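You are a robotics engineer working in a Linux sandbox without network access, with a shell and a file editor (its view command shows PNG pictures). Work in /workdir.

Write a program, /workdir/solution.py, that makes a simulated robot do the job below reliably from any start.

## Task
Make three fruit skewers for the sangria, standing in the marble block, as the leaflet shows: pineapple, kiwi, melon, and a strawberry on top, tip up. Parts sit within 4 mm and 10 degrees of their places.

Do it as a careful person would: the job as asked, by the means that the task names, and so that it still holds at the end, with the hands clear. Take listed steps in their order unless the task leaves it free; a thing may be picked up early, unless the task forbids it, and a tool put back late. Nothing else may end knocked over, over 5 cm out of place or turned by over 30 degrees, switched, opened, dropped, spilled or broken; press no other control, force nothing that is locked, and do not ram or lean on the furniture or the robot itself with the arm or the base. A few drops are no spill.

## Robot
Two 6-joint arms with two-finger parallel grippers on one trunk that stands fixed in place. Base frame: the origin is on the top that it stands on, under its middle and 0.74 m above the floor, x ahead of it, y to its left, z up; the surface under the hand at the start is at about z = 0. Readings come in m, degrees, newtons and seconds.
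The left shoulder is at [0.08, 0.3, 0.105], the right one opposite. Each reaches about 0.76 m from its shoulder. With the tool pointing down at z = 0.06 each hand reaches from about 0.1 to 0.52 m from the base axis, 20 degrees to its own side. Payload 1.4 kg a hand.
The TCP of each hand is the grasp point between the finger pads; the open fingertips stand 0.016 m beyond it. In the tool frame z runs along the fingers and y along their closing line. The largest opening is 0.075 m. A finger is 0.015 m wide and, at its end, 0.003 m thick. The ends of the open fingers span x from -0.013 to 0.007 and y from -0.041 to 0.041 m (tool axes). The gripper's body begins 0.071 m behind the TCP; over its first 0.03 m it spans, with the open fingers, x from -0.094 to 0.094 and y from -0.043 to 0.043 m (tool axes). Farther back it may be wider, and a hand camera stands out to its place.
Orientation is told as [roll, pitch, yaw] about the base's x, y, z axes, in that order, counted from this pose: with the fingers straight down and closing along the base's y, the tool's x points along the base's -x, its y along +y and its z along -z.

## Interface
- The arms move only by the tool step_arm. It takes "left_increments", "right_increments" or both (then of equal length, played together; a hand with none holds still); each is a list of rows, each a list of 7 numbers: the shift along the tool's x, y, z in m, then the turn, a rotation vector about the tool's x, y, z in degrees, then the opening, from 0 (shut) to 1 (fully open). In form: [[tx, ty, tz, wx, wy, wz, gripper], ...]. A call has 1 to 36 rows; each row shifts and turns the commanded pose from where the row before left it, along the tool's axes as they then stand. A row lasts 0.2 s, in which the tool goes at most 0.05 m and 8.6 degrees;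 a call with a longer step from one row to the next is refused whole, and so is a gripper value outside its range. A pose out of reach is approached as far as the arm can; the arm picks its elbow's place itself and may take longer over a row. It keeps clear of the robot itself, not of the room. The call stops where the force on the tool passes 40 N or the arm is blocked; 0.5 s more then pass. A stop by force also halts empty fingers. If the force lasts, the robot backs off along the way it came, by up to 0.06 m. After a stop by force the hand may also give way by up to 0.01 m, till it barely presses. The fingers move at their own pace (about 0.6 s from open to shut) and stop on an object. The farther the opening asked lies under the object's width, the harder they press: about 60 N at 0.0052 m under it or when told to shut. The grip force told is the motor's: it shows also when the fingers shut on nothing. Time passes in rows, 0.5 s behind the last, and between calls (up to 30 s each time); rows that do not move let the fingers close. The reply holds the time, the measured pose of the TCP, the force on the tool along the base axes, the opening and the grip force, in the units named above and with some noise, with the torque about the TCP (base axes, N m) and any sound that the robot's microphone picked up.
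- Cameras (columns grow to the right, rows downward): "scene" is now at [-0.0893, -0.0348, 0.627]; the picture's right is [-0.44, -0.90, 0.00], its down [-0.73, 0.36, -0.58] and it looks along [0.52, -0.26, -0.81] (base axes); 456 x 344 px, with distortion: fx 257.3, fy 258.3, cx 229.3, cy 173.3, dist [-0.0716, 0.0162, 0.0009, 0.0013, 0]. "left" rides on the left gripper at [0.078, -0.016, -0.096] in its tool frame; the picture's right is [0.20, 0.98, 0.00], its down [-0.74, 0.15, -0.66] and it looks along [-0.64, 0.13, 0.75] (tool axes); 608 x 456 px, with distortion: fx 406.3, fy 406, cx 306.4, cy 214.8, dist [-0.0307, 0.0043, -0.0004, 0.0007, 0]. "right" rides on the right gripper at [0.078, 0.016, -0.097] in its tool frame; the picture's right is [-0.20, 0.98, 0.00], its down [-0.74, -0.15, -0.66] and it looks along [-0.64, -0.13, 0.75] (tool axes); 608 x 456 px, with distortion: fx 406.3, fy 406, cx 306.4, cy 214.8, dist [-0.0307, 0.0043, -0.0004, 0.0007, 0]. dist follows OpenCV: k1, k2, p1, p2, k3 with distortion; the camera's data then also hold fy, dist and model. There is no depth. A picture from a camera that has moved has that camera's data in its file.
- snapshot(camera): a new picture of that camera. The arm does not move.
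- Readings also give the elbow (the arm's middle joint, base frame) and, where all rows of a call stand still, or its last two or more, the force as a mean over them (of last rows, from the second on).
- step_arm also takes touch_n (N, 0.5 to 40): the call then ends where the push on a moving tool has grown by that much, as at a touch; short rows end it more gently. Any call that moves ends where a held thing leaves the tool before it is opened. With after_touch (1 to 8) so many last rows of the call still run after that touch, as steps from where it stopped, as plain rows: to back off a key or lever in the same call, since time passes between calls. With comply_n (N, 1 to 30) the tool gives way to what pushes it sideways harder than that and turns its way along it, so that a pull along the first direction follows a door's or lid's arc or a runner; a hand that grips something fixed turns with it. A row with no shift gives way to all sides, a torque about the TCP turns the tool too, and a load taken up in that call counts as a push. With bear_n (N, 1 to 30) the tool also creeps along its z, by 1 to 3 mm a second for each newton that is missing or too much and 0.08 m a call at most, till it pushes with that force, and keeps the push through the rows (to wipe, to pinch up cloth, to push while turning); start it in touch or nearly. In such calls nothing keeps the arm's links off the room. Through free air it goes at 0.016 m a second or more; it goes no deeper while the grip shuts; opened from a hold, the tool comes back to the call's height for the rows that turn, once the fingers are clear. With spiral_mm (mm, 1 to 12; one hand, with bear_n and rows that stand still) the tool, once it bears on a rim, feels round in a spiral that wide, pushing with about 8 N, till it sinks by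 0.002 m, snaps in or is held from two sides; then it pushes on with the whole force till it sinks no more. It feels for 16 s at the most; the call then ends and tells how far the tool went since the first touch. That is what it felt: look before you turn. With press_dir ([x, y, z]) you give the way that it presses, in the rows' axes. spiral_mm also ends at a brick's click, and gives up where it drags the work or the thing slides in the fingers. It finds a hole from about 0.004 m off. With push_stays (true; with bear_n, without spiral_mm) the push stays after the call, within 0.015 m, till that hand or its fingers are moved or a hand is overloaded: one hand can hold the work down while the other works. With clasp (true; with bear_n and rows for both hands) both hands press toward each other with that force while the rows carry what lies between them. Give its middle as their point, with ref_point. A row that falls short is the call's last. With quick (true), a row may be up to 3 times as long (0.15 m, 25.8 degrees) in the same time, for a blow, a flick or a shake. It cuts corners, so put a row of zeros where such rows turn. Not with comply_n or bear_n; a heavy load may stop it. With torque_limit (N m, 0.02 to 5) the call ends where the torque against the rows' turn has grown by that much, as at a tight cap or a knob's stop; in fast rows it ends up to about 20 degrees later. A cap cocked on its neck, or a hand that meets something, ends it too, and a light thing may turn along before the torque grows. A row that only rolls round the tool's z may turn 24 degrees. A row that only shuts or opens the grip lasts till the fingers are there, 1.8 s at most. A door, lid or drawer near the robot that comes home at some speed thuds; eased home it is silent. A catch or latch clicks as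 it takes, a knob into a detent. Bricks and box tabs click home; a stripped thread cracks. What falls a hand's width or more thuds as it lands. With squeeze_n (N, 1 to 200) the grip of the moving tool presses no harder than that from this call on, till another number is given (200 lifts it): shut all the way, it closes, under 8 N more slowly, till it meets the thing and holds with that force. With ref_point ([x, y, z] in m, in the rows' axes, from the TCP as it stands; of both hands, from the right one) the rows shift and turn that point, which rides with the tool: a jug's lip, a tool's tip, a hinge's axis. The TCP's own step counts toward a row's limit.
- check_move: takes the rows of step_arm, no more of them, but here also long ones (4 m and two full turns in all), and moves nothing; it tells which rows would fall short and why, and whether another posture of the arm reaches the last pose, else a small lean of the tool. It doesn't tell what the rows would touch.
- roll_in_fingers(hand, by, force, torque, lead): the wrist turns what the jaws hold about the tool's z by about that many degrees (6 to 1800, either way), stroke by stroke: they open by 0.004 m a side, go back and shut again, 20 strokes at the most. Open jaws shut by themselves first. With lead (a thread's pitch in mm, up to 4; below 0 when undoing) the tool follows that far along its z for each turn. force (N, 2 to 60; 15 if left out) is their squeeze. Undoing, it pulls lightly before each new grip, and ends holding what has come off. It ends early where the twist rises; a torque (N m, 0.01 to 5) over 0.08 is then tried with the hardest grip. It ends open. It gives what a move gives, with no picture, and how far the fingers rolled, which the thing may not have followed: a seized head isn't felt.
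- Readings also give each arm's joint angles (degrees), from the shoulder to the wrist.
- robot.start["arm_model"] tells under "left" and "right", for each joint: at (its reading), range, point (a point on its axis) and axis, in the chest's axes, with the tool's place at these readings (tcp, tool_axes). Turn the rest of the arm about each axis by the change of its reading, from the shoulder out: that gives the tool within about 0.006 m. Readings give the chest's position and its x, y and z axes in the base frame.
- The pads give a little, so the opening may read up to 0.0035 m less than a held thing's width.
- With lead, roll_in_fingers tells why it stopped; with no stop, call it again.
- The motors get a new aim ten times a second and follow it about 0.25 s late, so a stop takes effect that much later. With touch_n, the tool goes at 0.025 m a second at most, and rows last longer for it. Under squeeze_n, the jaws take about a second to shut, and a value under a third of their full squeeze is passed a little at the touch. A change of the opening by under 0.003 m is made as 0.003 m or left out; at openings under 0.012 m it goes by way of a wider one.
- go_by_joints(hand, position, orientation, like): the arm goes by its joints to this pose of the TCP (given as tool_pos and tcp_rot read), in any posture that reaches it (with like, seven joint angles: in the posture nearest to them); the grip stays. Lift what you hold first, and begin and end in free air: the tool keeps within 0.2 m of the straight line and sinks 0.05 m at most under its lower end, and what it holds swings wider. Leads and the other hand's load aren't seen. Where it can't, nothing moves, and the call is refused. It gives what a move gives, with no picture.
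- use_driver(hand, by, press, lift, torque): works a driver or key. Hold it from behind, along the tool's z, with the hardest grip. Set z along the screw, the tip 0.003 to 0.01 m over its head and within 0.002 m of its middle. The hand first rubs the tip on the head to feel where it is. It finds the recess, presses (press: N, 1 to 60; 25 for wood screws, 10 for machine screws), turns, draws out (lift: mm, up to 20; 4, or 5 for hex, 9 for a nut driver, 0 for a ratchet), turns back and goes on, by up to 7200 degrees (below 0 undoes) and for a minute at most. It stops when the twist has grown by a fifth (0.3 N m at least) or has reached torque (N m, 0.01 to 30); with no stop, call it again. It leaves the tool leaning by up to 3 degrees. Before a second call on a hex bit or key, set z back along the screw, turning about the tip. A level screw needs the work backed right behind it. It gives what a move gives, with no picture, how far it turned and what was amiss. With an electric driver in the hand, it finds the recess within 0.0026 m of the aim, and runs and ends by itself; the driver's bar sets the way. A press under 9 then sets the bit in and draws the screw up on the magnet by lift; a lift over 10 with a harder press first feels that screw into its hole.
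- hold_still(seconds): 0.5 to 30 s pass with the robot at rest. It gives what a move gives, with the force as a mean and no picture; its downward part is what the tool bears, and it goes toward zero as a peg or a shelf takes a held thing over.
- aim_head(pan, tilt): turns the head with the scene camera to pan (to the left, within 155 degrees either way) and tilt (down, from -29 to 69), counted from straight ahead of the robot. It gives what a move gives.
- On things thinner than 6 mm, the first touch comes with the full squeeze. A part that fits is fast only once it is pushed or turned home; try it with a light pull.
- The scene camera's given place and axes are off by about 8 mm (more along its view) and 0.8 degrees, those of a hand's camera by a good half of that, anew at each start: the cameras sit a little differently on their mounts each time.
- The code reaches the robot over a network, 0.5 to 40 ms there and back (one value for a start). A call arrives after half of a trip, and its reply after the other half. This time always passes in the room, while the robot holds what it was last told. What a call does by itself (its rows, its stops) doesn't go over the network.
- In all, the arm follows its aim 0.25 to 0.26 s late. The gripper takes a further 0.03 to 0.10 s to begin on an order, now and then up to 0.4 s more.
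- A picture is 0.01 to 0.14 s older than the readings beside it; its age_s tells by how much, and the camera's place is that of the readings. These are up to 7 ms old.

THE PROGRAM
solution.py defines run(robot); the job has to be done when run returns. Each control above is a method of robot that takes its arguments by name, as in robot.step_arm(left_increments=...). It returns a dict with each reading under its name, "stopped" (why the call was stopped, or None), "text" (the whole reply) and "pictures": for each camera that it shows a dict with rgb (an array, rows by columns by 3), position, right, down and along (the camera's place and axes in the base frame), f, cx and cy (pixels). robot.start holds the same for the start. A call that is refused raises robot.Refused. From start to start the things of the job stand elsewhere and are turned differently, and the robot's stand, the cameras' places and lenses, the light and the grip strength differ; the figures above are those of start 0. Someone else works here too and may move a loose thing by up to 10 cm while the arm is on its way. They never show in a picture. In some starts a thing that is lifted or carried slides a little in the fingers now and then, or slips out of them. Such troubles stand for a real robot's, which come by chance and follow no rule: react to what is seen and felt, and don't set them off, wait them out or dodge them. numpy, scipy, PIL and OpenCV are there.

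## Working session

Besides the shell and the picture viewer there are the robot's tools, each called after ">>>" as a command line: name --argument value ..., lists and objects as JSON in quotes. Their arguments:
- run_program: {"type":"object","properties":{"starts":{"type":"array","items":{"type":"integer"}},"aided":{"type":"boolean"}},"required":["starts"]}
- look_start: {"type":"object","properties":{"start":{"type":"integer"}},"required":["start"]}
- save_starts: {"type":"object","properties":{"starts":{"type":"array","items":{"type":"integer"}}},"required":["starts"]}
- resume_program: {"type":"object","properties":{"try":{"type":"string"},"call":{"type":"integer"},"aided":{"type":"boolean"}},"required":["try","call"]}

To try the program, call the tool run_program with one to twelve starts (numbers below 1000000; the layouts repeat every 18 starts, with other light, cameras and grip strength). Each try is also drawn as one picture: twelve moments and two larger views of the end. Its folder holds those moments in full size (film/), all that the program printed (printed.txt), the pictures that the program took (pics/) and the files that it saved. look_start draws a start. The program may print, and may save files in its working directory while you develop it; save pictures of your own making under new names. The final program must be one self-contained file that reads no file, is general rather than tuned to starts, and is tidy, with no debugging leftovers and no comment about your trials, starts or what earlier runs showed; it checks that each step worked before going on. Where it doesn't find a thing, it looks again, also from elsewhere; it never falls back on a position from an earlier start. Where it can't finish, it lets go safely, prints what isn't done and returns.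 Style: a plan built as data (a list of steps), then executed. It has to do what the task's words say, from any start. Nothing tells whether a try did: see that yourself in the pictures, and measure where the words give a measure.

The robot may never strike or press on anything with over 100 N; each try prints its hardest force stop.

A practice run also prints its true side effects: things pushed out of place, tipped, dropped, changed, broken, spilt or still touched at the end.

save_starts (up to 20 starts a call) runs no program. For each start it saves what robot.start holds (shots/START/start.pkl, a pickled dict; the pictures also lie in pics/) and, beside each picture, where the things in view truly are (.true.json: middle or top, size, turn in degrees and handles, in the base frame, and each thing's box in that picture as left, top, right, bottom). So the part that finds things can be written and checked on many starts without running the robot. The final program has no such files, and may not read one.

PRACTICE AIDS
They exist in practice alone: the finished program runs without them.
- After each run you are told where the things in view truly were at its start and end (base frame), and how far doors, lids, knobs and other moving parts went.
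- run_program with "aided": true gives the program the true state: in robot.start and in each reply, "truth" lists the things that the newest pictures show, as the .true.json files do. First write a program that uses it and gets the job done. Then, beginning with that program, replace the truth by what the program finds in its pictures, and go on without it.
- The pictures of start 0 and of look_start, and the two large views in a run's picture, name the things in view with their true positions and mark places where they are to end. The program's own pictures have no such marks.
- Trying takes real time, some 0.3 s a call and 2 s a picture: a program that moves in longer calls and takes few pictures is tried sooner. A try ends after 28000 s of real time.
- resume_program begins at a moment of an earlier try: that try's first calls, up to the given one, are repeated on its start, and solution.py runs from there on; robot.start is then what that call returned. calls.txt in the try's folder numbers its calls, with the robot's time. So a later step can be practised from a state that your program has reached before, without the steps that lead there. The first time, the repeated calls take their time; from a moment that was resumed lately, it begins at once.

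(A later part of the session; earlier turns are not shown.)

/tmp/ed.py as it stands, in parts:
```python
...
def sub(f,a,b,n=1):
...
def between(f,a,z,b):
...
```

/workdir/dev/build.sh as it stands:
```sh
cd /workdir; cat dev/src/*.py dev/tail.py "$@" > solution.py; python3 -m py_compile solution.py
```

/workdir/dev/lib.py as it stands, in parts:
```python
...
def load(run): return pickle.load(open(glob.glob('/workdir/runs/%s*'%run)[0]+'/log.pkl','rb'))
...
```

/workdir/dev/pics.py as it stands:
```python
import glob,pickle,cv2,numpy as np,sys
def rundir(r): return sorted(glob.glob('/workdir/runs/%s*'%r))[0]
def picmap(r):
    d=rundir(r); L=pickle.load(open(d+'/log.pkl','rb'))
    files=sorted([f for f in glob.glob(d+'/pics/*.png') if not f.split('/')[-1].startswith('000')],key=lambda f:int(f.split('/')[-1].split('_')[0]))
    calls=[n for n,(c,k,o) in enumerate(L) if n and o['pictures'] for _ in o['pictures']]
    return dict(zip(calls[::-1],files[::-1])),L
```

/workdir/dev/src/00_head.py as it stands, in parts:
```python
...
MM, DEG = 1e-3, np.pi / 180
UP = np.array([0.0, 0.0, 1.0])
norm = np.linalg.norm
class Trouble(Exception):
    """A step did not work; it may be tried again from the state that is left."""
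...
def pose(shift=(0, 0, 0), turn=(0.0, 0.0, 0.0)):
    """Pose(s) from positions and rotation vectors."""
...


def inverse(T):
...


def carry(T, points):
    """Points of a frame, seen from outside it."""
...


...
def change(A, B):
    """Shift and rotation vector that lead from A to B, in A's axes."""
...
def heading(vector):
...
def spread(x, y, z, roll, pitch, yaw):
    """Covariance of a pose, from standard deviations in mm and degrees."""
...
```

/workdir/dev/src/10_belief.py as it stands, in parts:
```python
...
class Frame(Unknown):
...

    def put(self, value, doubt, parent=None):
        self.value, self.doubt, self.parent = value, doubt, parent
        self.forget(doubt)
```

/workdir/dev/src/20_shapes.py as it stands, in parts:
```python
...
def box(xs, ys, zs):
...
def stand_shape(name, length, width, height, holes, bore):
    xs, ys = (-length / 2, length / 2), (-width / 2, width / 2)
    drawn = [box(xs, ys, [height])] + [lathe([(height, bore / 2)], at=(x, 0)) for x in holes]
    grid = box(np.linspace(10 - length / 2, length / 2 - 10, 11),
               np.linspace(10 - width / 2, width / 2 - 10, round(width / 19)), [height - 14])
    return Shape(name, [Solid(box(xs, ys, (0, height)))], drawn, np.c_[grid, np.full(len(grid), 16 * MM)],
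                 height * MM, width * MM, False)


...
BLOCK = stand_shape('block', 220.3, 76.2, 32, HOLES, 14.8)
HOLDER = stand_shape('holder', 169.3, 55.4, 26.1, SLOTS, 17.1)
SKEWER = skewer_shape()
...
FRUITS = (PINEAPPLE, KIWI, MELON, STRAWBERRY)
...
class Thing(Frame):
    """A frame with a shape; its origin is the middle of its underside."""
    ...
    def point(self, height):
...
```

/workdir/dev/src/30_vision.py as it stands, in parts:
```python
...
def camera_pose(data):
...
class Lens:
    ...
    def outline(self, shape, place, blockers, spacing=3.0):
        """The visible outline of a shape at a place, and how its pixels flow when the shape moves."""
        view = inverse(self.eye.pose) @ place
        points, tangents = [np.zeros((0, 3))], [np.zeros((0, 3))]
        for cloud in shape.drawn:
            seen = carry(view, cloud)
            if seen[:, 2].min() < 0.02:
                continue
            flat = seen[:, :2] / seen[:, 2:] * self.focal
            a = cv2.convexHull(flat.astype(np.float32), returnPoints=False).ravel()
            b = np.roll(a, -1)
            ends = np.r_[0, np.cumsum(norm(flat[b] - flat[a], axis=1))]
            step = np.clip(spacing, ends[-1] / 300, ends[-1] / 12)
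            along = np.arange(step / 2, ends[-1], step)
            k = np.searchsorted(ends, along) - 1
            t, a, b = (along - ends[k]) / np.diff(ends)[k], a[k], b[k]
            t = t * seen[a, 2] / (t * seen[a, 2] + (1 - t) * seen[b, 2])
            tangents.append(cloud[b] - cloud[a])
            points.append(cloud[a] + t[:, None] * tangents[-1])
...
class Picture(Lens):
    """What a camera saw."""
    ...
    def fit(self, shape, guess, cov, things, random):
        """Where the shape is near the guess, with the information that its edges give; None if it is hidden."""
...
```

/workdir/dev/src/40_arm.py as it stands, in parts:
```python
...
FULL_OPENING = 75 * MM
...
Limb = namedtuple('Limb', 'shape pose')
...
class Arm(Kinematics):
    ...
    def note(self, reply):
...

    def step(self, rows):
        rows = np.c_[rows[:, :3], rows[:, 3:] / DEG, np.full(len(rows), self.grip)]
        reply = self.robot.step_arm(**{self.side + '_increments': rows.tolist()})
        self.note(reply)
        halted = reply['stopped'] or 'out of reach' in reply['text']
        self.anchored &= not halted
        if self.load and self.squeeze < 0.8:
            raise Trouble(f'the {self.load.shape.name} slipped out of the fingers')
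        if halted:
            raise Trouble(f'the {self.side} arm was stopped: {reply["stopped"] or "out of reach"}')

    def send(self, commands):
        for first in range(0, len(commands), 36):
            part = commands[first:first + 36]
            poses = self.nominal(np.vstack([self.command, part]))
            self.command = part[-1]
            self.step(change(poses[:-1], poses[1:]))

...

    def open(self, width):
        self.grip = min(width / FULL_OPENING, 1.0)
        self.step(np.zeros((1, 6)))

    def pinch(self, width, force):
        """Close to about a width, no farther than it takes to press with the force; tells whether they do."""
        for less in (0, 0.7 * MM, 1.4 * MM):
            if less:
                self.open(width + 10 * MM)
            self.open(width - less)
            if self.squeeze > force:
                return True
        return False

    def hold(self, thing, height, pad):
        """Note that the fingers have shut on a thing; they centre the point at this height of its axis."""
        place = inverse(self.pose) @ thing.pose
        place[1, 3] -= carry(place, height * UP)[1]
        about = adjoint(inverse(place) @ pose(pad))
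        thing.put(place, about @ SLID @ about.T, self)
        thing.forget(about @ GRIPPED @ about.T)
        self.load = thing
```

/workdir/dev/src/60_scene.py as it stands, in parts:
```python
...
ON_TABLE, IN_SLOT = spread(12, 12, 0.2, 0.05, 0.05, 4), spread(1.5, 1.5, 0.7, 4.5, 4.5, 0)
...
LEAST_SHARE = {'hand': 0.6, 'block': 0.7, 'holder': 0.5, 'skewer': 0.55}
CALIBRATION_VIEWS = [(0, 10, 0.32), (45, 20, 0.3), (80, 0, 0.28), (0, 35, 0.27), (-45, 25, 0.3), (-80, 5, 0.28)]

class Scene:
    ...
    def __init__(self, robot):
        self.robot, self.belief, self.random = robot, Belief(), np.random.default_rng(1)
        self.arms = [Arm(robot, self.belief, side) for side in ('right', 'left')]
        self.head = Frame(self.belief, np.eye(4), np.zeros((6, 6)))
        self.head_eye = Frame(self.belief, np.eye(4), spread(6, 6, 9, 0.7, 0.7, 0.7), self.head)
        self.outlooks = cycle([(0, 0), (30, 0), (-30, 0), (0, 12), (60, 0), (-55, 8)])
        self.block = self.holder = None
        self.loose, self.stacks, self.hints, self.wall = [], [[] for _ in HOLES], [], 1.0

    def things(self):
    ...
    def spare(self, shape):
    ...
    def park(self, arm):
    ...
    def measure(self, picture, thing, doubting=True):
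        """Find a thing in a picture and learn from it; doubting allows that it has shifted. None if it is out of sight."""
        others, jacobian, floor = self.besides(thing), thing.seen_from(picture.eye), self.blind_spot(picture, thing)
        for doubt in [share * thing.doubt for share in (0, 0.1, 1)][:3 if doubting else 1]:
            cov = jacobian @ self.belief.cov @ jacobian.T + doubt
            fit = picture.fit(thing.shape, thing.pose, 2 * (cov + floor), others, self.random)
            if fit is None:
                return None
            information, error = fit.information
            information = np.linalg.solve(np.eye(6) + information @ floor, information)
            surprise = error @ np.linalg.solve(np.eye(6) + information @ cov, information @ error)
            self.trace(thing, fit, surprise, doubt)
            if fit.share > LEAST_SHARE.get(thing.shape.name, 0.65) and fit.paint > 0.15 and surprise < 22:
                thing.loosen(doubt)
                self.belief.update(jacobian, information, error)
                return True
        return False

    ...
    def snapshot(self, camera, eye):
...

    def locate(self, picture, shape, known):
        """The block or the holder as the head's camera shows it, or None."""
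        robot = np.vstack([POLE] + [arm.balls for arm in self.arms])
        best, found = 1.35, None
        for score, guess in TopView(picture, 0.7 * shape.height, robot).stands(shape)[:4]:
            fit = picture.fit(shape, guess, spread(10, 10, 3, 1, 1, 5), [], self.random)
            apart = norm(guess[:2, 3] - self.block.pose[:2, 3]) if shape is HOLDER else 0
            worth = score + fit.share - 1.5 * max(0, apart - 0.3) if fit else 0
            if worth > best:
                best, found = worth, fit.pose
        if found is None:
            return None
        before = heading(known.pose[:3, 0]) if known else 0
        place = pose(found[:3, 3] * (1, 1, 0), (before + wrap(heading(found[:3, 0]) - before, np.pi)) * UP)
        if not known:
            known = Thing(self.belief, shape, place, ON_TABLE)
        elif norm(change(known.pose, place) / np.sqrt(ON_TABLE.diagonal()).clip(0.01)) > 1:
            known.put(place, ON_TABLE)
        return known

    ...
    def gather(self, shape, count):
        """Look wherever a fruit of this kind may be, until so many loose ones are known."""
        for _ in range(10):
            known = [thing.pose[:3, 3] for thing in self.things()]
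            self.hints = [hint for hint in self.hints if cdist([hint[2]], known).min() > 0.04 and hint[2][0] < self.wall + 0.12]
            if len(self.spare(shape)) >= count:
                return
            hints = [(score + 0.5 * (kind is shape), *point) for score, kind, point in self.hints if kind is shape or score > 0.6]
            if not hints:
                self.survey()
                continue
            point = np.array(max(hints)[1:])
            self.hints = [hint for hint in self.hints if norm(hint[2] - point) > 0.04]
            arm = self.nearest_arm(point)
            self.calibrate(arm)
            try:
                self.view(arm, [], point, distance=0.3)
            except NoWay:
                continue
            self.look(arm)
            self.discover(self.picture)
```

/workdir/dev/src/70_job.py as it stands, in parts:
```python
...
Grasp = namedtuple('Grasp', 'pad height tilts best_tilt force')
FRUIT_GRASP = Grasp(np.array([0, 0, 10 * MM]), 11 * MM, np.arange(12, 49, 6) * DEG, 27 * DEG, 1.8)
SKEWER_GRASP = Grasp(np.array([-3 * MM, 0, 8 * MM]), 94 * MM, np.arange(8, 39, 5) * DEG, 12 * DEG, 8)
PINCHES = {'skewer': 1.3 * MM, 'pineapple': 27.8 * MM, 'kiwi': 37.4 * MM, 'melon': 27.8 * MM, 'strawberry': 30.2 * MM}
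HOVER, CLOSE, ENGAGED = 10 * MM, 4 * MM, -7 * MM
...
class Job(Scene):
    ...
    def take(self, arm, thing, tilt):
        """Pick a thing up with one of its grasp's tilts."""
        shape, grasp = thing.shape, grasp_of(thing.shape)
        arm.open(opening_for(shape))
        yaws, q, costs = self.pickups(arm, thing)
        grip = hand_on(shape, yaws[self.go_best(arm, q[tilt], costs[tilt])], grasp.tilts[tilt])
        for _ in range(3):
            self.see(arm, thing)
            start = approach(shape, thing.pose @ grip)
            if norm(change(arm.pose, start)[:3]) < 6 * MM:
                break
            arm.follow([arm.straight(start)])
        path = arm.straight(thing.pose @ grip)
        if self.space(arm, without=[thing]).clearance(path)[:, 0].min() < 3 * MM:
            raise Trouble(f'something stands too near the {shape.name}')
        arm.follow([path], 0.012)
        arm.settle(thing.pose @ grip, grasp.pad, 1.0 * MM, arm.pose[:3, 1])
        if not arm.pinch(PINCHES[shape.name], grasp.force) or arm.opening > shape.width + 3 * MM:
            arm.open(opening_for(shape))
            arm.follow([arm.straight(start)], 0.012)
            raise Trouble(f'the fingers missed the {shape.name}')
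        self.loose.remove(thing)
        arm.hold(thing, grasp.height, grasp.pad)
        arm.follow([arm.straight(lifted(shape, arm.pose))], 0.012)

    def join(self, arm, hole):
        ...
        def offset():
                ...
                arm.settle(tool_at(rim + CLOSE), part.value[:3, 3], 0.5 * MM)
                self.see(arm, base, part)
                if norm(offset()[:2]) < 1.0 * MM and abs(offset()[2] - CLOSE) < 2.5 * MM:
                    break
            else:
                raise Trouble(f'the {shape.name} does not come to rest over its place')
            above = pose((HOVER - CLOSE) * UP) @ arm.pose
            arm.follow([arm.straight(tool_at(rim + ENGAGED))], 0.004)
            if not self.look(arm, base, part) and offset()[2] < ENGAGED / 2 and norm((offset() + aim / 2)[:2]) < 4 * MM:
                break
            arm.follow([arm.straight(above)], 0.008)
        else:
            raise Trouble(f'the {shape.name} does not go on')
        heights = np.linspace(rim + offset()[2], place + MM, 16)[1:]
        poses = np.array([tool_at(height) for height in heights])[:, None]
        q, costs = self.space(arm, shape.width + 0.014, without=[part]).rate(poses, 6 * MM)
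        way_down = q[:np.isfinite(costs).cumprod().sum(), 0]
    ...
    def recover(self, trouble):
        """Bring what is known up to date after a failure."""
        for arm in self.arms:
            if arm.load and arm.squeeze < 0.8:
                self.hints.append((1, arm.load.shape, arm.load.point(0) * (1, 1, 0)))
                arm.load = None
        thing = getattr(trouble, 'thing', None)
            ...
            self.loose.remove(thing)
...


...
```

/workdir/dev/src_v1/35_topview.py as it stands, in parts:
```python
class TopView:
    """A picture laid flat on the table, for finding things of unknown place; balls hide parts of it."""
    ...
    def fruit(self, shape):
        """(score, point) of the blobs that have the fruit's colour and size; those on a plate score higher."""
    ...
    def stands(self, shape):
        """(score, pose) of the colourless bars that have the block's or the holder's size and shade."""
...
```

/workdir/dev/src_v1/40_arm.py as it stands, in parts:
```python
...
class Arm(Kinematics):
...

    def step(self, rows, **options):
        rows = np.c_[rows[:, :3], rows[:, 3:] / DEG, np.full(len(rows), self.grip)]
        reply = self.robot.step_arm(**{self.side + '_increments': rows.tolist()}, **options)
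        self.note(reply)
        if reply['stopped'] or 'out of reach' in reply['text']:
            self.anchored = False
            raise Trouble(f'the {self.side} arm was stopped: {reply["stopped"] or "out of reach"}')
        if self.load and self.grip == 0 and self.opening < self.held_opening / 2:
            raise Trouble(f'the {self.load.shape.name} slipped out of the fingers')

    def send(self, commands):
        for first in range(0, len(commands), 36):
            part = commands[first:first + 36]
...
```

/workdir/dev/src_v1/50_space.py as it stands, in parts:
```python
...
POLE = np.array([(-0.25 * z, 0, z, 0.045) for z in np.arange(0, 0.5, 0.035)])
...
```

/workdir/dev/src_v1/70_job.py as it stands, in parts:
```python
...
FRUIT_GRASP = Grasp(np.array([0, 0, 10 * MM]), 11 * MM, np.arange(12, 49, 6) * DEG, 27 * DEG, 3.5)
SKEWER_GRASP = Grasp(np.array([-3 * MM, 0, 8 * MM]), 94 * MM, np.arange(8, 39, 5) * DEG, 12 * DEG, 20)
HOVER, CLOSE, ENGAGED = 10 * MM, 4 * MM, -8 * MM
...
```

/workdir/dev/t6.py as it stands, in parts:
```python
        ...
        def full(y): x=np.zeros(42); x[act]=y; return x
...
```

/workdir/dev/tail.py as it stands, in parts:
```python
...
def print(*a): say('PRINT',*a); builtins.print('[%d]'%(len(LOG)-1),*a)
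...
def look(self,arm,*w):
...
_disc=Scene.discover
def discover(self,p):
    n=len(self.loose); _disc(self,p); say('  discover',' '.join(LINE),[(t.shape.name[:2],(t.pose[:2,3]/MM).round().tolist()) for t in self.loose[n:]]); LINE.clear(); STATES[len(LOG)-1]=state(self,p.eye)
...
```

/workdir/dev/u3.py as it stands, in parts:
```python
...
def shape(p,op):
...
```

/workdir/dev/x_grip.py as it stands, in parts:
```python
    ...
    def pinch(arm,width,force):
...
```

View /workdir/v/a.png

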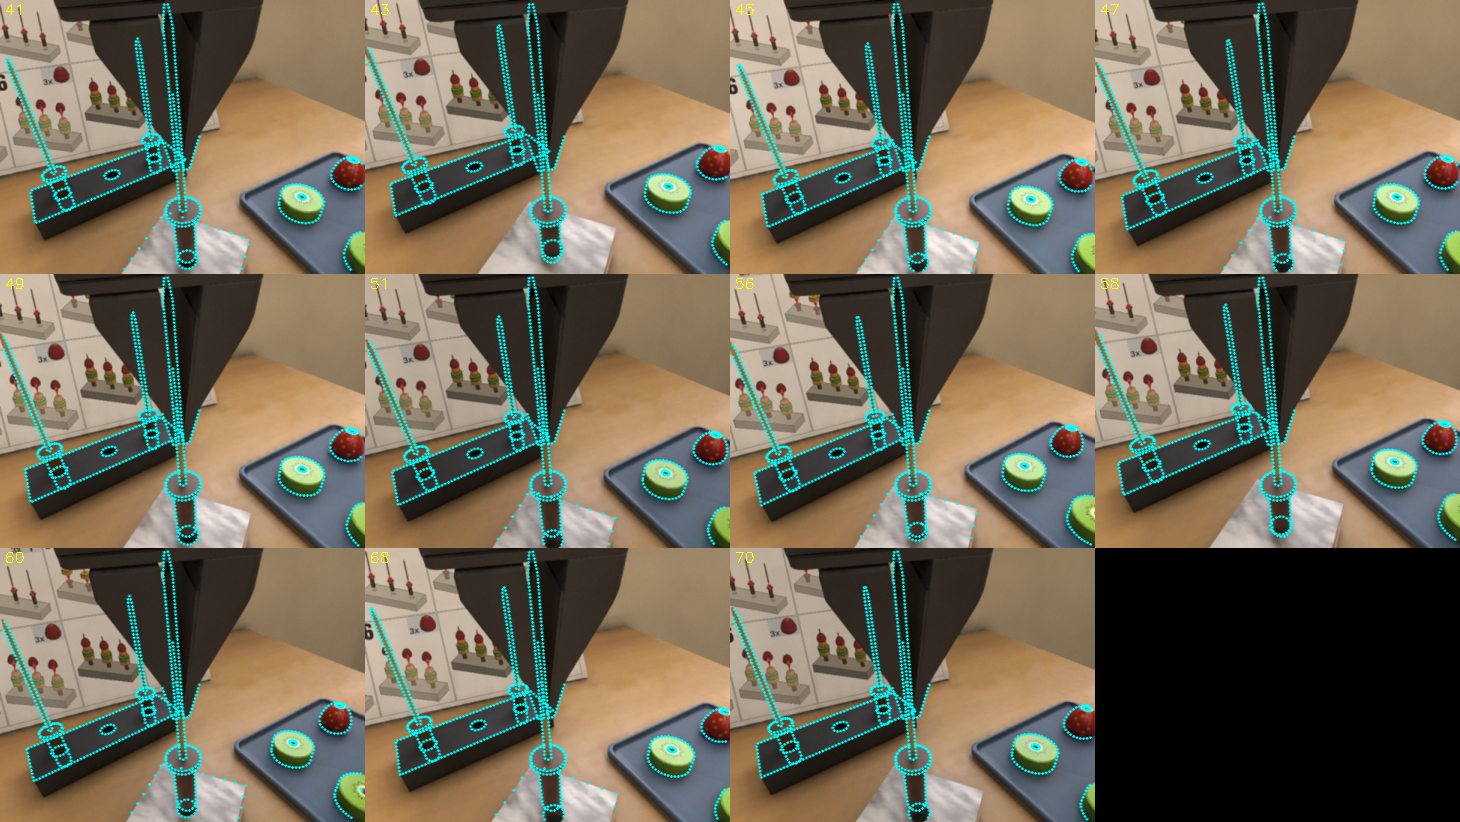

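```bash
cd /workdir; sed -n 263,280p runs/014_start0/log.txt | cut -c1-250; sed -n 373p runs/014_start0/log.txt | cut -c100-300; python3 dev/sheet.py 014_start0 4 0.7 o 331-346 478; cat dev/lib.py; cat dev/w5.py | head -40
```

```text
321 choose melon hole 2 right at [263. -33.   6.] tilt 2 t=636s
323   move r 1 legs to [ 53.  -7. 118.  42.  89.   2.] [241. -65.  91.] off [0.9 1.9 2.3] F [-2.7, -3.5, -1.1]
324   look r bl hid| me 0.96/79 p0.4 c0 | me 0.98/92 p0.3 c0 | 
325   move r 1 legs to [ 53.   5. 123.  25.  88.   2.] [261. -36.  25.] off [-0.2 -0.4  1. ] F [-1.2, -1.4, 1.6]
327 settle 2 calls, left [ 1.2 -0.1  0.6]
328 pinch [(26.9, 52.3)]
329   move r 1 legs to [ 53.   1. 117.  35.  88.   1.] [260. -36.  71.] off [-0.2 -0.5 -0.6] F [-0.4, -0.7, -2.1]
330   move r 2 legs to [-17.  -5.  92.  67.  90.   2.] [ 341. -394.  202.] off [ 2.1  1.  -1.6] F [3.9, -0.5, 3.2]
331   look r me 0.93/83 p0.1 c0 me? 0.92/81 p0.1 c0 me? 0.91/80 p0.1 c0 X| sk 0.98/85 c2 | bl hid| st 0.92/46 p0.6 c0 | st 0.89/50 p0.5 c0 | H[-0.2 -0.  -0.1] -24
331 PRINT melon 1: the melon is not where it was thought to be
332   move r 1 legs to [-128.   22.   57.   72.   90.    0.] [-211. -624.  211.] off [ 2.8 -2.5  4.7] F [4.9, 3.9, -3.3]
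344 PRINT melon 1: the block is nowhere to be seen
345   move r 1 legs to [-17.  -4.  92.  67.  90.   2.] [ 344. -394.  200.] off [-1.2 -2.4 -0.5] F [3.1, -2.9, 3.2]
346   look r me 0.91/81 p0.1 c0 me? 0.93/84 p0.1 c0 me? 0.92/82 p0.1 c0 X| sk 0.97/84 c2 | bl hid| st 0.87/40 p0.6 c2 | st 0.88/49 p0.5 c1 | H[-0.2 -0.  -0.1] -24
346 PRINT melon 1: the melon is not where it was thought to be
348   move r 2 legs to [-128.   22.   57.   72.   90.    0.] [-208. -627.  215.] off [-0.3  0.9  0.3] F [-1.7, -5.1, 3.4]
360 PRINT melon 1: the block is nowhere to be seen
361   move r 1 legs to [-17.  -5.  92.  67.  90.   2.] [ 342. -397.  197.] off [0.7 1.4 2.6] F [2.6, -1.7, 3.1]

import glob,pickle,time,sys
for _f in sorted(glob.glob('/workdir/dev/src/*.py')): exec(compile(open(_f).read(),_f,'exec'))
np.set_printoptions(linewidth=200,suppress=True,precision=2)
NAMES={'marble skewer block':BLOCK,'skewer':SKEWER,'pineapple chunk':PINEAPPLE,'kiwi round':KIWI,'melon ball':MELON,'hulled strawberry':STRAWBERRY,'drying rack':HOLDER}
def load(run): return pickle.load(open(glob.glob('/workdir/runs/%s*'%run)[0]+'/log.pkl','rb'))
def tpose(t): return pose(np.array(t['centre'])-[0,0,t['size'][2]/2],(0,0,t['yaw']*DEG))
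def overlay(pic,items,scale=2,gamma=.8):
    im=cv2.resize((255*(pic.rgb.clip(0,255)/255)**gamma).astype(np.uint8)[...,::-1],None,fx=scale,fy=scale,interpolation=cv2.INTER_CUBIC)
    for px,col in items:
        for p in px: cv2.circle(im,tuple(int(round(v)) for v in ((p+.5)*scale-.5)*16),int(10*scale/2),col,-1,cv2.LINE_AA,4)
    return im
def tile(ims,cols,out='/workdir/v/a.png'):
    h=max(i.shape[0] for i in ims); w=max(i.shape[1] for i in ims)
    ims=[np.pad(i,((0,h-i.shape[0]),(0,w-i.shape[1]),(0,0))) for i in ims]
    while len(ims)%cols: ims.append(ims[0]*0)
    cv2.imwrite(out,np.vstack([np.hstack(ims[i:i+cols]) for i in range(0,len(ims),cols)]))
def plot(series,xl,yl,size=(620,150),title=''):
    im=np.full((size[1],size[0],3),255,np.uint8); f=lambda x,y:(int((x-xl[0])/(xl[1]-xl[0])*size[0]),int((yl[1]-y)/(yl[1]-yl[0])*size[1]))
    for v in np.arange(np.ceil(yl[0]*2)/2,yl[1],.5 if yl[1]<3 else 2): cv2.line(im,f(xl[0],v),f(xl[1],v),(120,)*3 if v==0 else (215,)*3)
    if xl[1]<10:
        for v in np.arange(np.ceil(xl[0]*2)/2,xl[1],.5): cv2.line(im,f(v,yl[0]),f(v,yl[1]),(120,)*3 if v==0 else (215,)*3)
    for x,y,c,r in series: cv2.circle(im,f(x,y),r,c,-1)
    cv2.rectangle(im,(0,0),(size[0]-1,size[1]-1),(0,0,0)); cv2.putText(im,title,(4,14),0,.5,(0,0,0)); return im
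exec(open('/workdir/dev/lib.py').read()); exec(open('/workdir/dev/pics.py').read())
import inspect,re
M,L=picmap('013'); S=pickle.load(open(rundir('013')+'/states.pkl','rb')); SH={s.name:s for s in (BLOCK,HOLDER,SKEWER,*FRUITS)}
class E_: pass
def make(n):
    im=cv2.imread(M[n])[...,::-1]; d=dict(L[n][2]['pictures']['right'],rgb=im); e=E_(); e.pose=S[n]['eye']; ops=iter(S[n]['openings']); T=[]
    for name,P,_ in S[n]['things']:
        t=E_(); t.pose=P; t.shape=hand_shape(round(next(ops)/MM,1)) if name=='hand' else SH[name]; T.append(t)
    return Picture(d,e),T
W=[1.0]
def edges(self, outline, reach):
        steps = np.arange(-reach - 1, reach + 1.01, 0.5)
        at = outline.pixels[:, None] + steps[:, None] * outline.normals[:, None]
        profile = lookup(self.colour, at)
        rise = profile[:, 2:] - profile[:, :-2]
        own = profile[:, :1] / norm(profile[:, :1] + 1e-3, axis=2, keepdims=True)
        slope = norm(rise - (1 - W[0]) * (rise * own).sum(2, keepdims=True) * own, axis=2)
        left, peak, right = slope[:, :-2], slope[:, 1:-1], slope[:, 2:]
        floor = 0.018 * (lookup(self.light, at)[:, 2:-2] + 30)
        nx, ny = outline.normals.T[..., None]
        grain = lookup(self.grain, at[:, 2:-2])
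        square = grain[..., 0] * (nx * nx - ny * ny) + grain[..., 1] * 2 * nx * ny > 0.5 * norm(grain, axis=2)
        worth = np.sqrt(peak) * np.exp(-(steps[2:-2] / reach) ** 2)
        worth *= (peak >= left) & (peak >= right) & (peak > floor) & square
        pick = np.arange(len(worth)), worth.argmax(1)
        bend = np.minimum(left - 2 * peak + right, -1e-6)[pick]
        return steps[2:-2][pick[1]] + 0.25 * ((left - right)[pick] / bend).clip(-1, 1), worth[pick] > 0
if __name__=='__main__':
  Picture.edges=edges
  for grp,tilt in (((175,177,180,182),24),((209,211,224,226),30),((245,247,251,253),30),((269,271,274,276),24),((290,292,298,300),30),((316,318,320,322,327,340),30)):
    for n in grp:
        pic,T=make(n); hand,load=T[0],T[1]; s='%d %s'%(n,load.shape.name[:2])
        nominal=hand.pose@inverse(hand_on(load.shape,heading((inverse(load.pose)@hand.pose)[:3,2]),tilt*DEG))
        for w in (1,.4,.2):
            W[0]=w; f=pic.fit(load.shape,nominal,np.diag(spread(4,4,4,4,4,4)**2),[t for t in T if t is not load],np.random.default_rng(0))
            rel=inverse(hand.pose)@f.pose; s+=' | %.2f %s %5.1f'%(f.share,(carry(rel,[0,0,.011])/MM-[0,0,10]).round(1),np.degrees(np.arctan2(rel[0,2],-rel[2,2])))
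        print(s)
```

View /workdir/v/a.png

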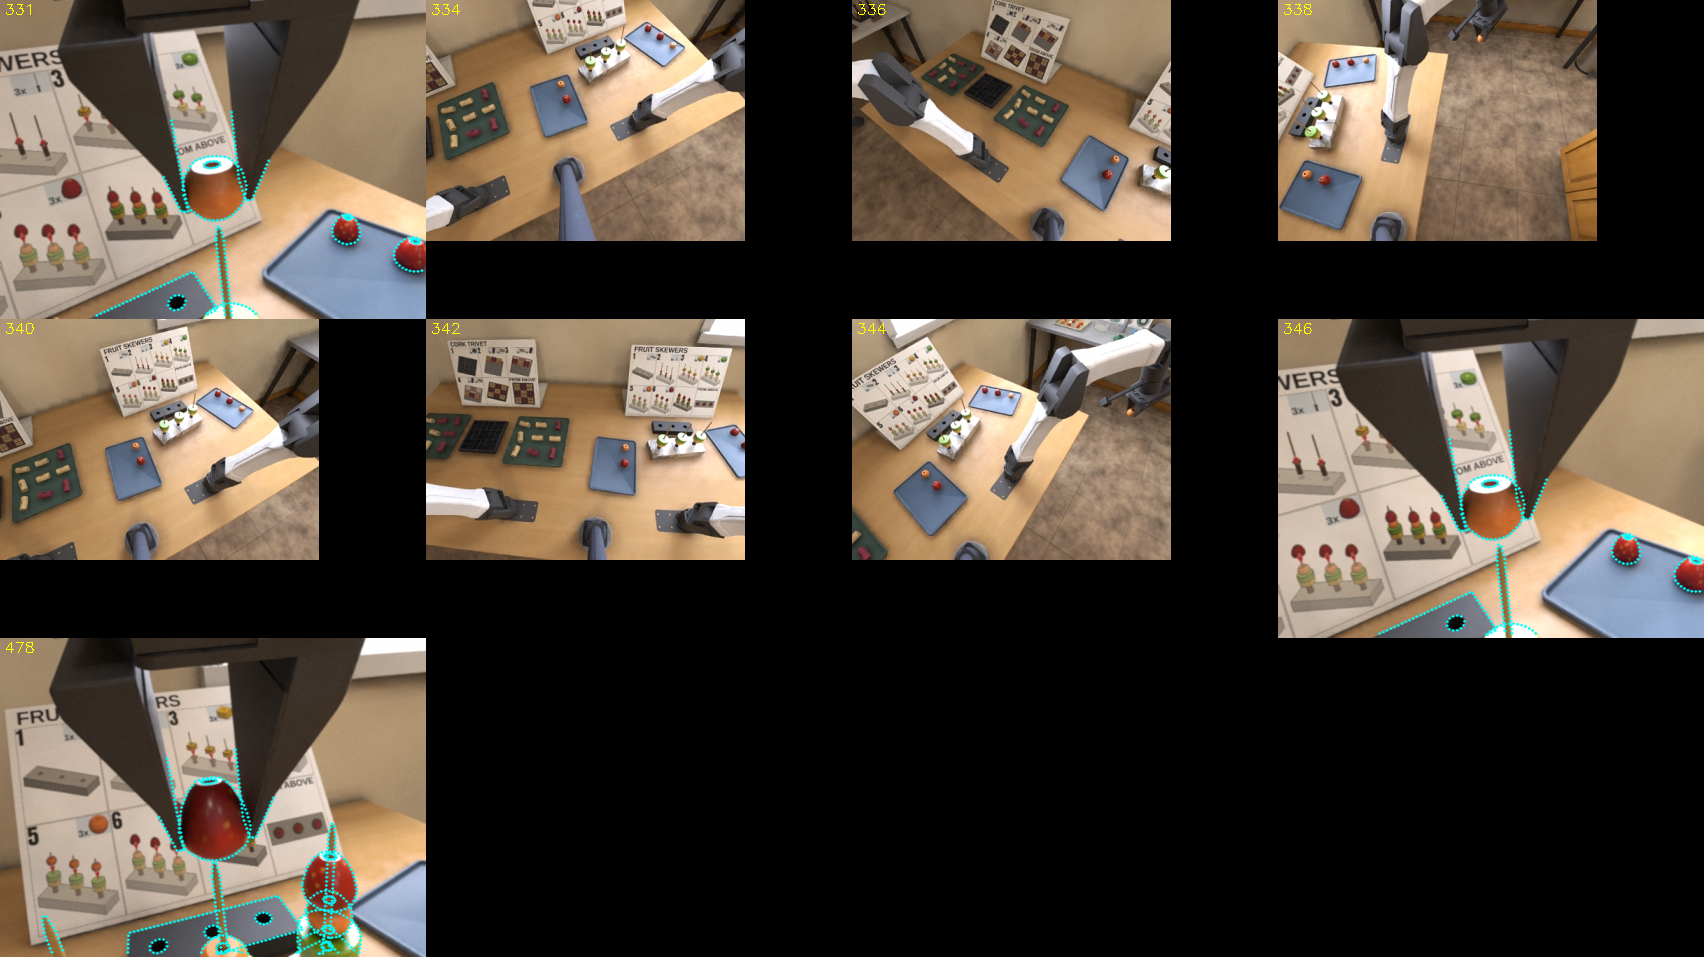

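```bash
cd /workdir; cat dev/pics.py dev/ed.py; cat > dev/w6.py <<'EOF'
exec(open('/workdir/dev/lib.py').read()); exec(open('/workdir/dev/pics.py').read())
class E_: pass
run=sys.argv[1]; M,L=picmap(run)
for n in sorted(M):
    if 'scene' not in L[n][2]['pictures'] or n==0: continue
    d=dict(L[n][2]['pictures']['scene'],rgb=cv2.imread(M[n])[...,::-1]); e=E_(); e.pose=camera_pose(d); pic=Picture(d,e); s='%d'%n
    for sh in (BLOCK,HOLDER):
        s+=' || '+sh.name
        for score,g in TopView(pic,0.7*sh.height).stands(sh)[:3]:
            f=pic.fit(sh,g,spread(10,10,3,1,1,5),[],np.random.default_rng(0)); s+=' %s %.2f %.2f;'%((g[:2,3]/MM).round(),score,f.share if f else -1)
    print(s)
EOF
python3 dev/w6.py 014_start0 | head -24
```

```text
import glob,pickle,cv2,numpy as np,sys
def rundir(r): return sorted(glob.glob('/workdir/runs/%s*'%r))[0]
def picmap(r):
    d=rundir(r); L=pickle.load(open(d+'/log.pkl','rb'))
    files=sorted([f for f in glob.glob(d+'/pics/*.png') if not f.split('/')[-1].startswith('000')],key=lambda f:int(f.split('/')[-1].split('_')[0]))
    calls=[n for n,(c,k,o) in enumerate(L) if n and o['pictures'] for _ in o['pictures']]
    return dict(zip(calls[::-1],files[::-1])),L
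import sys
def sub(f,a,b,n=1):
    p='/workdir/dev/src/'+[x for x in __import__('os').listdir('/workdir/dev/src') if x.startswith(f)][0]; s=open(p).read()
    assert s.count(a)>=1,('missing',f,a[:70]); assert n==0 or s.count(a)==n,('count',s.count(a),f,a[:70]); open(p,'w').write(s.replace(a,b))
def between(f,a,z,b):
    p='/workdir/dev/src/'+[x for x in __import__('os').listdir('/workdir/dev/src') if x.startswith(f)][0]; s=open(p).read()
    assert s.count(a)==1,('count',s.count(a),f,a[:70]); i=s.index(a); j=s.index(z,i+1) if z else len(s); open(p,'w').write(s[:i]+b+s[j:])
8 || block [630. 305.] 0.87 0.40; [ 605. -175.] 0.81 0.47; [  55. -495.] 0.75 0.30; || holder [240. 210.] 0.84 0.36; [  60. -330.] 0.81 0.22; [  10. -765.] 0.79 0.30;
35 || block [ 65. 465.] 1.12 0.25; [ 615. -180.] 0.79 0.44; [620. 305.] 0.75 0.47; || holder [350. 430.] 1.03 0.59; [350. 530.] 1.03 0.56; [ 55. 270.] 0.99 0.40;
37 || block [ 330. -325.] 0.82 0.94; [ 595. -170.] 0.79 0.49; [ 530. -240.] 0.78 0.41; || holder [  40. -295.] 0.83 0.34; [  85. -700.] 0.78 0.26; [300. 145.] 0.74 0.45;
334 || block [625. 305.] 0.89 0.41; [ 605. -175.] 0.79 0.51; [ 540. -245.] 0.78 0.43; || holder [ 45. 275.] 1.11 0.45; [240. 210.] 0.83 0.37; [  45. -305.] 0.81 0.50;
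336 || block [ 80. 455.] 1.03 0.16; [655. 310.] 0.80 0.46; [ 620. -175.] 0.75 0.45; || holder [360. 435.] 1.03 0.58; [360. 540.] 1.02 0.49; [ 15. 725.] 0.93 0.23;
338 || block [ 530. -430.] 0.77 0.42; [ 595. -525.] 0.68 0.33; [ 350. -685.] 0.67 0.37; || holder [-50. -10.] 1.01 0.30; [  35. -290.] 0.90 0.41; [ 115. -695.] 0.75 0.27;
340 || block [630. 305.] 0.87 0.42; [ 605. -175.] 0.80 0.49; [  50. -495.] 0.70 0.33; || holder [240. 210.] 0.82 0.41; [  45. -300.] 0.81 0.46; [  10. -765.] 0.80 0.31;
342 || block [ 65. 465.] 1.12 0.28; [ 615. -180.] 0.79 0.43; [620. 305.] 0.76 0.48; || holder [350. 430.] 1.03 0.60; [350. 530.] 1.02 0.62; [ 55. 270.] 0.99 0.48;
344 || block [ 595. -170.] 0.79 0.47; [ 530. -240.] 0.79 0.45; [ 590. -535.] 0.68 0.33; || holder [  40. -290.] 0.83 0.37; [  75. -705.] 0.76 0.25; [305. 145.] 0.74 0.46;
350 || block [625. 305.] 0.89 0.46; [ 605. -175.] 0.79 0.47; [ 540. -245.] 0.78 0.42; || holder [ 45. 275.] 1.11 0.40; [240. 210.] 0.84 0.43; [  45. -305.] 0.81 0.49;
352 || block [ 80. 455.] 1.03 0.20; [655. 310.] 0.79 0.43; [ 620. -175.] 0.76 0.46; || holder [360. 435.] 1.02 0.58; [360. 540.] 1.02 0.55; [ 15. 725.] 0.93 0.24;
354 || block [ 530. -430.] 0.77 0.44; [ 595. -525.] 0.69 0.33; [ 350. -685.] 0.68 0.37; || holder [-50. -10.] 1.01 0.29; [  35. -290.] 0.90 0.44; [ 115. -695.] 0.74 0.25;
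356 || block [630. 300.] 0.87 0.40; [ 605. -175.] 0.81 0.43; [ 540. -245.] 0.76 0.38; || holder [240. 210.] 0.83 0.40; [  45. -300.] 0.81 0.49; [  10. -765.] 0.79 0.27;
358 || block [ 65. 465.] 1.13 0.23; [ 615. -180.] 0.79 0.46; [620. 305.] 0.75 0.50; || holder [350. 430.] 1.03 0.59; [350. 530.] 1.03 0.55; [ 55. 270.] 0.99 0.44;
360 || block [ 530. -240.] 0.79 0.45; [ 595. -170.] 0.79 0.48; [ 590. -535.] 0.68 0.28; || holder [  40. -290.] 0.83 0.36; [  80. -705.] 0.78 0.24; [305. 145.] 0.74 0.45;
482 || block [625. 305.] 0.89 0.40; [ 605. -175.] 0.79 0.48; [ 540. -245.] 0.78 0.44; || holder [ 45. 275.] 1.11 0.41; [240. 210.] 0.84 0.38; [  45. -305.] 0.81 0.47;
484 || block [ 80. 455.] 1.04 0.15; [655. 310.] 0.80 0.43; [ 620. -175.] 0.76 0.47; || holder [360. 435.] 1.03 0.54; [360. 540.] 1.02 0.52; [ 15. 725.] 0.92 0.23;
486 || block [ 530. -430.] 0.76 0.43; [ 325. -315.] 0.69 0.75; [ 595. -525.] 0.67 0.33; || holder [-50. -10.] 1.01 0.31; [  35. -290.] 0.91 0.41; [ 120. -695.] 0.74 0.27;
549 || block [630. 305.] 0.87 0.37; [ 605. -175.] 0.80 0.46; [ 540. -245.] 0.76 0.42; || holder [240. 210.] 0.84 0.42; [  60. -325.] 0.82 0.26; [  15. -770.] 0.78 0.29;
551 || block [ 65. 465.] 1.13 0.27; [ 615. -180.] 0.79 0.48; [620. 305.] 0.75 0.47; || holder [350. 430.] 1.03 0.59; [350. 530.] 1.03 0.51; [ 55. 270.] 0.99 0.42;
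553 || block [ 530. -240.] 0.80 0.45; [ 595. -170.] 0.80 0.49; [ 325. -325.] 0.68 0.73; || holder [  40. -295.] 0.83 0.36; [  85. -700.] 0.78 0.26; [305. 145.] 0.75 0.49;
555 || block [625. 305.] 0.89 0.47; [ 540. -245.] 0.80 0.43; [ 605. -175.] 0.79 0.51; || holder [ 45. 275.] 1.11 0.40; [240. 210.] 0.85 0.41; [  45. -305.] 0.83 0.46;
557 || block [ 80. 455.] 1.03 0.17; [655. 310.] 0.80 0.44; [ 620. -175.] 0.76 0.46; || holder [360. 435.] 1.02 0.50; [360. 540.] 1.02 0.56; [ 15. 725.] 0.93 0.23;
559 || block [ 530. -430.] 0.76 0.44; [ 325. -315.] 0.69 0.76; [ 595. -525.] 0.68 0.34; || holder [-50. -10.] 1.01 0.30; [  35. -290.] 0.91 0.44; [ 120. -695.] 0.74 0.25;
```

```bash
cd /workdir; cat > /tmp/e1.py <<'EOF'
exec(open('/workdir/dev/ed.py').read())
# grip
between('40','    def step(self, rows):','    def send(self, commands):','''    def step(self, rows, **options):
        rows = np.c_[rows[:, :3], rows[:, 3:] / DEG, np.full(len(rows), self.grip)]
        reply = self.robot.step_arm(**{self.side + '_increments': rows.tolist()}, **options)
        self.note(reply)
        halted = reply['stopped'] or 'out of reach' in reply['text']
        self.anchored &= not halted
        if self.load and not self.grips(self.load.shape):
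            raise Trouble(f'the {self.load.shape.name} slipped out of the fingers')
        if halted:
            raise Trouble(f'the {self.side} arm was stopped: {reply["stopped"] or "out of reach"}')

''')
between('40','    def open(self, width):','    def hold(self','''    def open(self, width):
        """Set the fingers to a width; as long as they press on something, their squeeze stays limited."""
        options = {'squeeze_n': 200} if self.grip else {}
        self.grip = min(width / FULL_OPENING, 1.0)
        self.step(np.zeros((1, 6)), **options)

    def shut(self, force):
        self.grip = 0.0
        self.step(np.zeros((1, 6)), squeeze_n=force)
        self.step(np.zeros((2, 6)))

    def grips(self, shape):
        """Whether the fingers press on something as wide as the shape."""
        return self.squeeze > 0.5 and max(0.8 * shape.width - 2 * MM, 1.5 * MM) < self.opening < shape.width + 3 * MM

''')
sub('70','27 * DEG, 1.8)','27 * DEG, 4)')
sub('70','12 * DEG, 8)','12 * DEG, 20)')
between('70','PINCHES = ','HOVER,','')
sub('70','''        if not arm.pinch(PINCHES[shape.name], grasp.force) or arm.opening > shape.width + 3 * MM:
''','''        arm.shut(grasp.force)
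        if not arm.grips(shape):
''')
sub('70','if not self.look(arm, base, part) and offset()','if not self.look(arm, part, base) and offset()')
sub('70','if arm.load and arm.squeeze < 0.8:','if arm.load and not arm.grips(arm.load.shape):')
# outlines that run out of the picture
sub('30','''            seen = carry(view, cloud)
            if seen[:, 2].min() < 0.02:
                continue
''','''            seen = carry(view, cloud)
            ahead = seen[:, 2] > 0.45 * norm(seen, axis=1)
            cloud, seen = cloud[ahead], seen[ahead]
            if len(cloud) < 4:
                continue
''')
sub('20','''    drawn = [box(xs, ys, [height])] + [''','''    drawn = [box(np.linspace(*xs, 23), np.linspace(*ys, 8), [height])] + [''')
sub('60','''            if fit.share > LEAST_SHARE.get(thing.shape.name, 0.65) and fit.paint > 0.15 and surprise < 22:
''','''            if fit.share > LEAST_SHARE.get(thing.shape.name, 0.74 - 0.25 * fit.paint) and fit.paint > 0.03 and surprise < 22:
''')
between('60','    def locate(self','    def discover(self','''    def glance(self, pan, tilt):
        """A picture from the head, turned so far from the middle of the work; what looks like fruit is noted."""
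        for arm in self.arms:
            self.park(arm)
        self.robot.aim_head(pan=float(self.outlook[0] + pan), tilt=float(min(self.outlook[1] + tilt, 68)))
        picture = self.snapshot('scene', self.head_eye)
        top = TopView(picture, 0.02)
        self.hints += [(score, shape, point) for shape in FRUITS for score, point in top.fruit(shape)]
        return picture

    def locate(self, picture, shape, known):
        """The block or the holder as a picture shows it, or None; one that is known cannot have gone far."""
        guesses = TopView(picture, 0.7 * shape.height, np.vstack([POLE] + [arm.balls for arm in self.arms])).stands(shape)
        before, riders, best, found = np.eye(4), [], 1.35, None
        if known:
            before, best = known.pose, 1.15
            riders = [Limb(thing.shape, inverse(before) @ thing.pose) for thing in self.things() if thing.rides_on(known)]
            guesses = [(0.6, before)] + [guess for guess in guesses if norm(change(before, guess[1])[:3]) < 0.15]
        for score, guess in guesses[:8]:
            guess = guess @ pose(turn=np.pi * UP * (guess[:3, 0] @ before[:3, 0] < 0))
            others = [Limb(rider.shape, guess @ rider.pose) for rider in riders] + [self.block] * (shape is HOLDER)
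            fit = picture.fit(shape, guess, spread(10, 10, 3, 1, 1, 5), others, self.random)
            apart = norm(guess[:2, 3] - self.block.pose[:2, 3]) if shape is HOLDER else 0
            worth = score + fit.share - 1.5 * max(0, apart - 0.3) if fit else 0
            if worth > best:
                best, found = worth, pose(fit.pose[:3, 3] * (1, 1, 0), heading(fit.pose[:3, 0]) * UP)
        if found is None:
            return None
        if not known:
            return Thing(self.belief, shape, found, ON_TABLE)
        if norm(change(before, found) / np.sqrt(ON_TABLE.diagonal()).clip(0.01)) > 1:
            known.put(found, ON_TABLE)
        return known

    def survey(self):
        """Find the block, and the holder as long as it is needed, with the head's camera."""
        block, holder = None, self.holder if self.holder and not self.spare(SKEWER) else None
        for outlook in OUTLOOKS:
            picture = self.glance(*outlook)
            block = block or self.locate(picture, BLOCK, self.block)
            self.block = block or self.block
            holder = holder or block and self.locate(picture, HOLDER, self.holder)
            self.holder = holder or self.holder
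            if block and holder:
                self.wall = max(thing.pose[0, 3] for thing in self.things()) + 0.03
                way = block.point(0) - self.head.pose[:3, 3]
                self.outlook = np.degrees([heading(way), np.arcsin(-way[2] / norm(way))])
                return
        raise Trouble(f'the {"holder" if block else "block"} is nowhere to be seen')

''')
sub('60','''        self.outlooks = cycle([(0, 0), (30, 0), (-30, 0), (0, 12), (60, 0), (-55, 8)])
''','''        self.outlook, self.outlooks = robot.start['head pan, tilt'], cycle(OUTLOOKS)
''')
sub('60','CALIBRATION_VIEWS =','OUTLOOKS = [(0, 0), (30, 0), (-30, 0), (0, 12), (60, 0), (-55, 8)]\nCALIBRATION_VIEWS =')
sub('60','''            if not hints:
                self.survey()
''','''            if not hints:
                self.glance(*next(self.outlooks))
''')
sub('10','''    def put(self, value''','''    def rides_on(self, other):
        return self.parent is other or isinstance(self.parent, Frame) and self.parent.rides_on(other)

    def put(self, value''')
EOF
python3 /tmp/e1.py; sed -i "s/^logged(Arm,'pinch'.*/logged(Arm,'shut',lambda s,n,r,*a:'%s'%[(round(o[s.side+'_opening']\/MM,1),o[s.side+'_grasp_force']) for c,k,o in LOG[-n:]])/" dev/tail.py; bash dev/build.sh; cat dev/mock.py; cat dev/mall.sh; ls shots | head -50 | tr '\n' ' '
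```

```text
exec(open('/workdir/dev/lib.py').read())
import json
class Mock:
    Refused=ValueError
    def __init__(s,n):
        s.start=pickle.load(open(f'/workdir/shots/{n}/start.pkl','rb')); T={}
        for f in glob.glob(f'/workdir/shots/{n}/pics/*.true.json'):
            for t in json.load(open(f))['things']: T[(t['name'],tuple(t['centre']))]=t
        s.truth=list(T.values()); s.calls=s.pics=s.rows=0
def mstep(self,rows,**k):
    r=self.robot; r.calls+=1; r.rows+=len(rows)
    self.opening=self.grip*FULL_OPENING; self.squeeze=10
    self.hand.shape=hand_shape(round(self.opening/MM,1))
def msend(self,commands):
    self.anchored=True; self.robot.calls+=1+len(commands)//36; self.robot.rows+=len(commands)
def mturn(self,t): self.robot.calls+=1; self.passed(self.q+t)
Arm.anchor=lambda s:setattr(s,"anchored",True); Arm.step=mstep; Arm.send=msend; Arm.nudge=mturn; Arm.catch_up=lambda *a:0
def msurvey(self):
    for a in self.arms: self.park(a)
    if self.block: return
    T=self.robot.truth
    self.block=Thing(self.belief,BLOCK,tpose([t for t in T if NAMES.get(t['name']) is BLOCK][0]),ON_TABLE)
    c=np.array(sorted([t['centre'] for t in T if t['name']=='skewer'],key=lambda c:c[1]))
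    self.holder=Thing(self.belief,HOLDER,pose(c[1]*(1,1,0),heading(c[2]-c[0])*UP),ON_TABLE)
    self.all=[(NAMES[t['name']],tpose(t)) for t in T if NAMES.get(t['name']) in FRUITS] if 0 else [(NAMES[t['name']],tpose(t)) for t in T if any(NAMES.get(t['name']) is f for f in FRUITS)]
    for sh in FRUITS:   # hidden ones: put a stand-in on a free grid place of the nearest plate
        while sum(a is sh for a,_ in self.all)<3:
            P=np.array([p[:3,3] for _,p in self.all]); D=cdist(P,P); cand=[P[a]+P[b]-P[c] for a in range(len(P)) for b in range(len(P)) for c in range(len(P)) if max(D[a,c],D[b,c])<.09 and .09<D[a,b]<.12]
            cand=[c for c in cand if cdist([c],P).min()>.05]; self.all.append((sh,pose(cand[0])))
    self.hints=[(1,sh,p[:3,3]) for sh,p in self.all]; self.wall=max(t.pose[0,3] for t in self.things())+.03
def mlook(self,arm,*w):
    self.robot.pics+=1; self.picture=arm; d=arm.robot.start['pictures'][arm.side]; pic=Picture.__new__(Picture); pic.eye=arm.eye; pic.dist=np.array(d['dist']); pic.focal=np.array([d['f']]*2); pic.middle=np.array([d['cx'],d['cy']]); pic.size=np.array([608,456])
    others=[o for a in self.arms for o in(a.hand,a.load) if o]+self.things()
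    for t in w[:1]:
        o=pic.outline(t.shape,t.pose,pic.blockers(t.shape,t.pose,[x for x in others if x is not t]))
        if len(o.pixels)<30: print('   little seen',t.shape.name,len(o.pixels))
    return []
def mdisc(self,arm):
    for sh,p in self.all[:]:
        v=carry(inverse(arm.eye.pose),p[:3,3])
        if abs(v[0]/v[2])<.7 and abs(v[1]/v[2])<.5 and norm(v)<.45: self.loose.append(Thing(self.belief,sh,p,ON_PLATE)); self.all=[x for x in self.all if x[1] is not p]
    self.wall=max(t.pose[0,3] for t in self.things())+.03
Job.unsure=lambda *a:False; Job.survey=msurvey; Job.look=mlook; Job.discover=mdisc
_take=Job.take; _open=Arm.open; V='-v' in sys.argv; NOTE=[]
def mtake(self,arm,thing,tilt):
    arm.want=thing.shape.width; NOTE.append('%s%s%d'%(arm.side[0].upper(),thing.shape.name[:2],round(grasp_of(thing.shape).tilts[tilt]/DEG))); _take(self,arm,thing,tilt)
def mopen(self,w):
    pass
    _open(self,w)
Job.take=mtake; Arm.open=mopen
if __name__=='__main__':
  for n in [int(a) for a in sys.argv[1:] if a.isdigit()]:
    r=Mock(n); t0=time.time(); NOTE.clear(); run(r); print(n,'calls',r.calls,'pics',r.pics,'rows',r.rows,'%.0fs'%(time.time()-t0),' '.join(NOTE),flush=True)
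(timeout 550 python3 dev/mock.py 0 1 2 3 4 5 6 7 8 > /tmp/m0.txt 2>&1 &  timeout 550 python3 dev/mock.py 9 10 11 12 13 14 15 16 17 > /tmp/m1.txt 2>&1; wait); cat /tmp/m0.txt /tmp/m1.txt | grep -v 'All three' | uniq | cut -c1-250
0 1 10 11 12 13 14 15 16 17 2 3 4 5 6 7 8 9 
```

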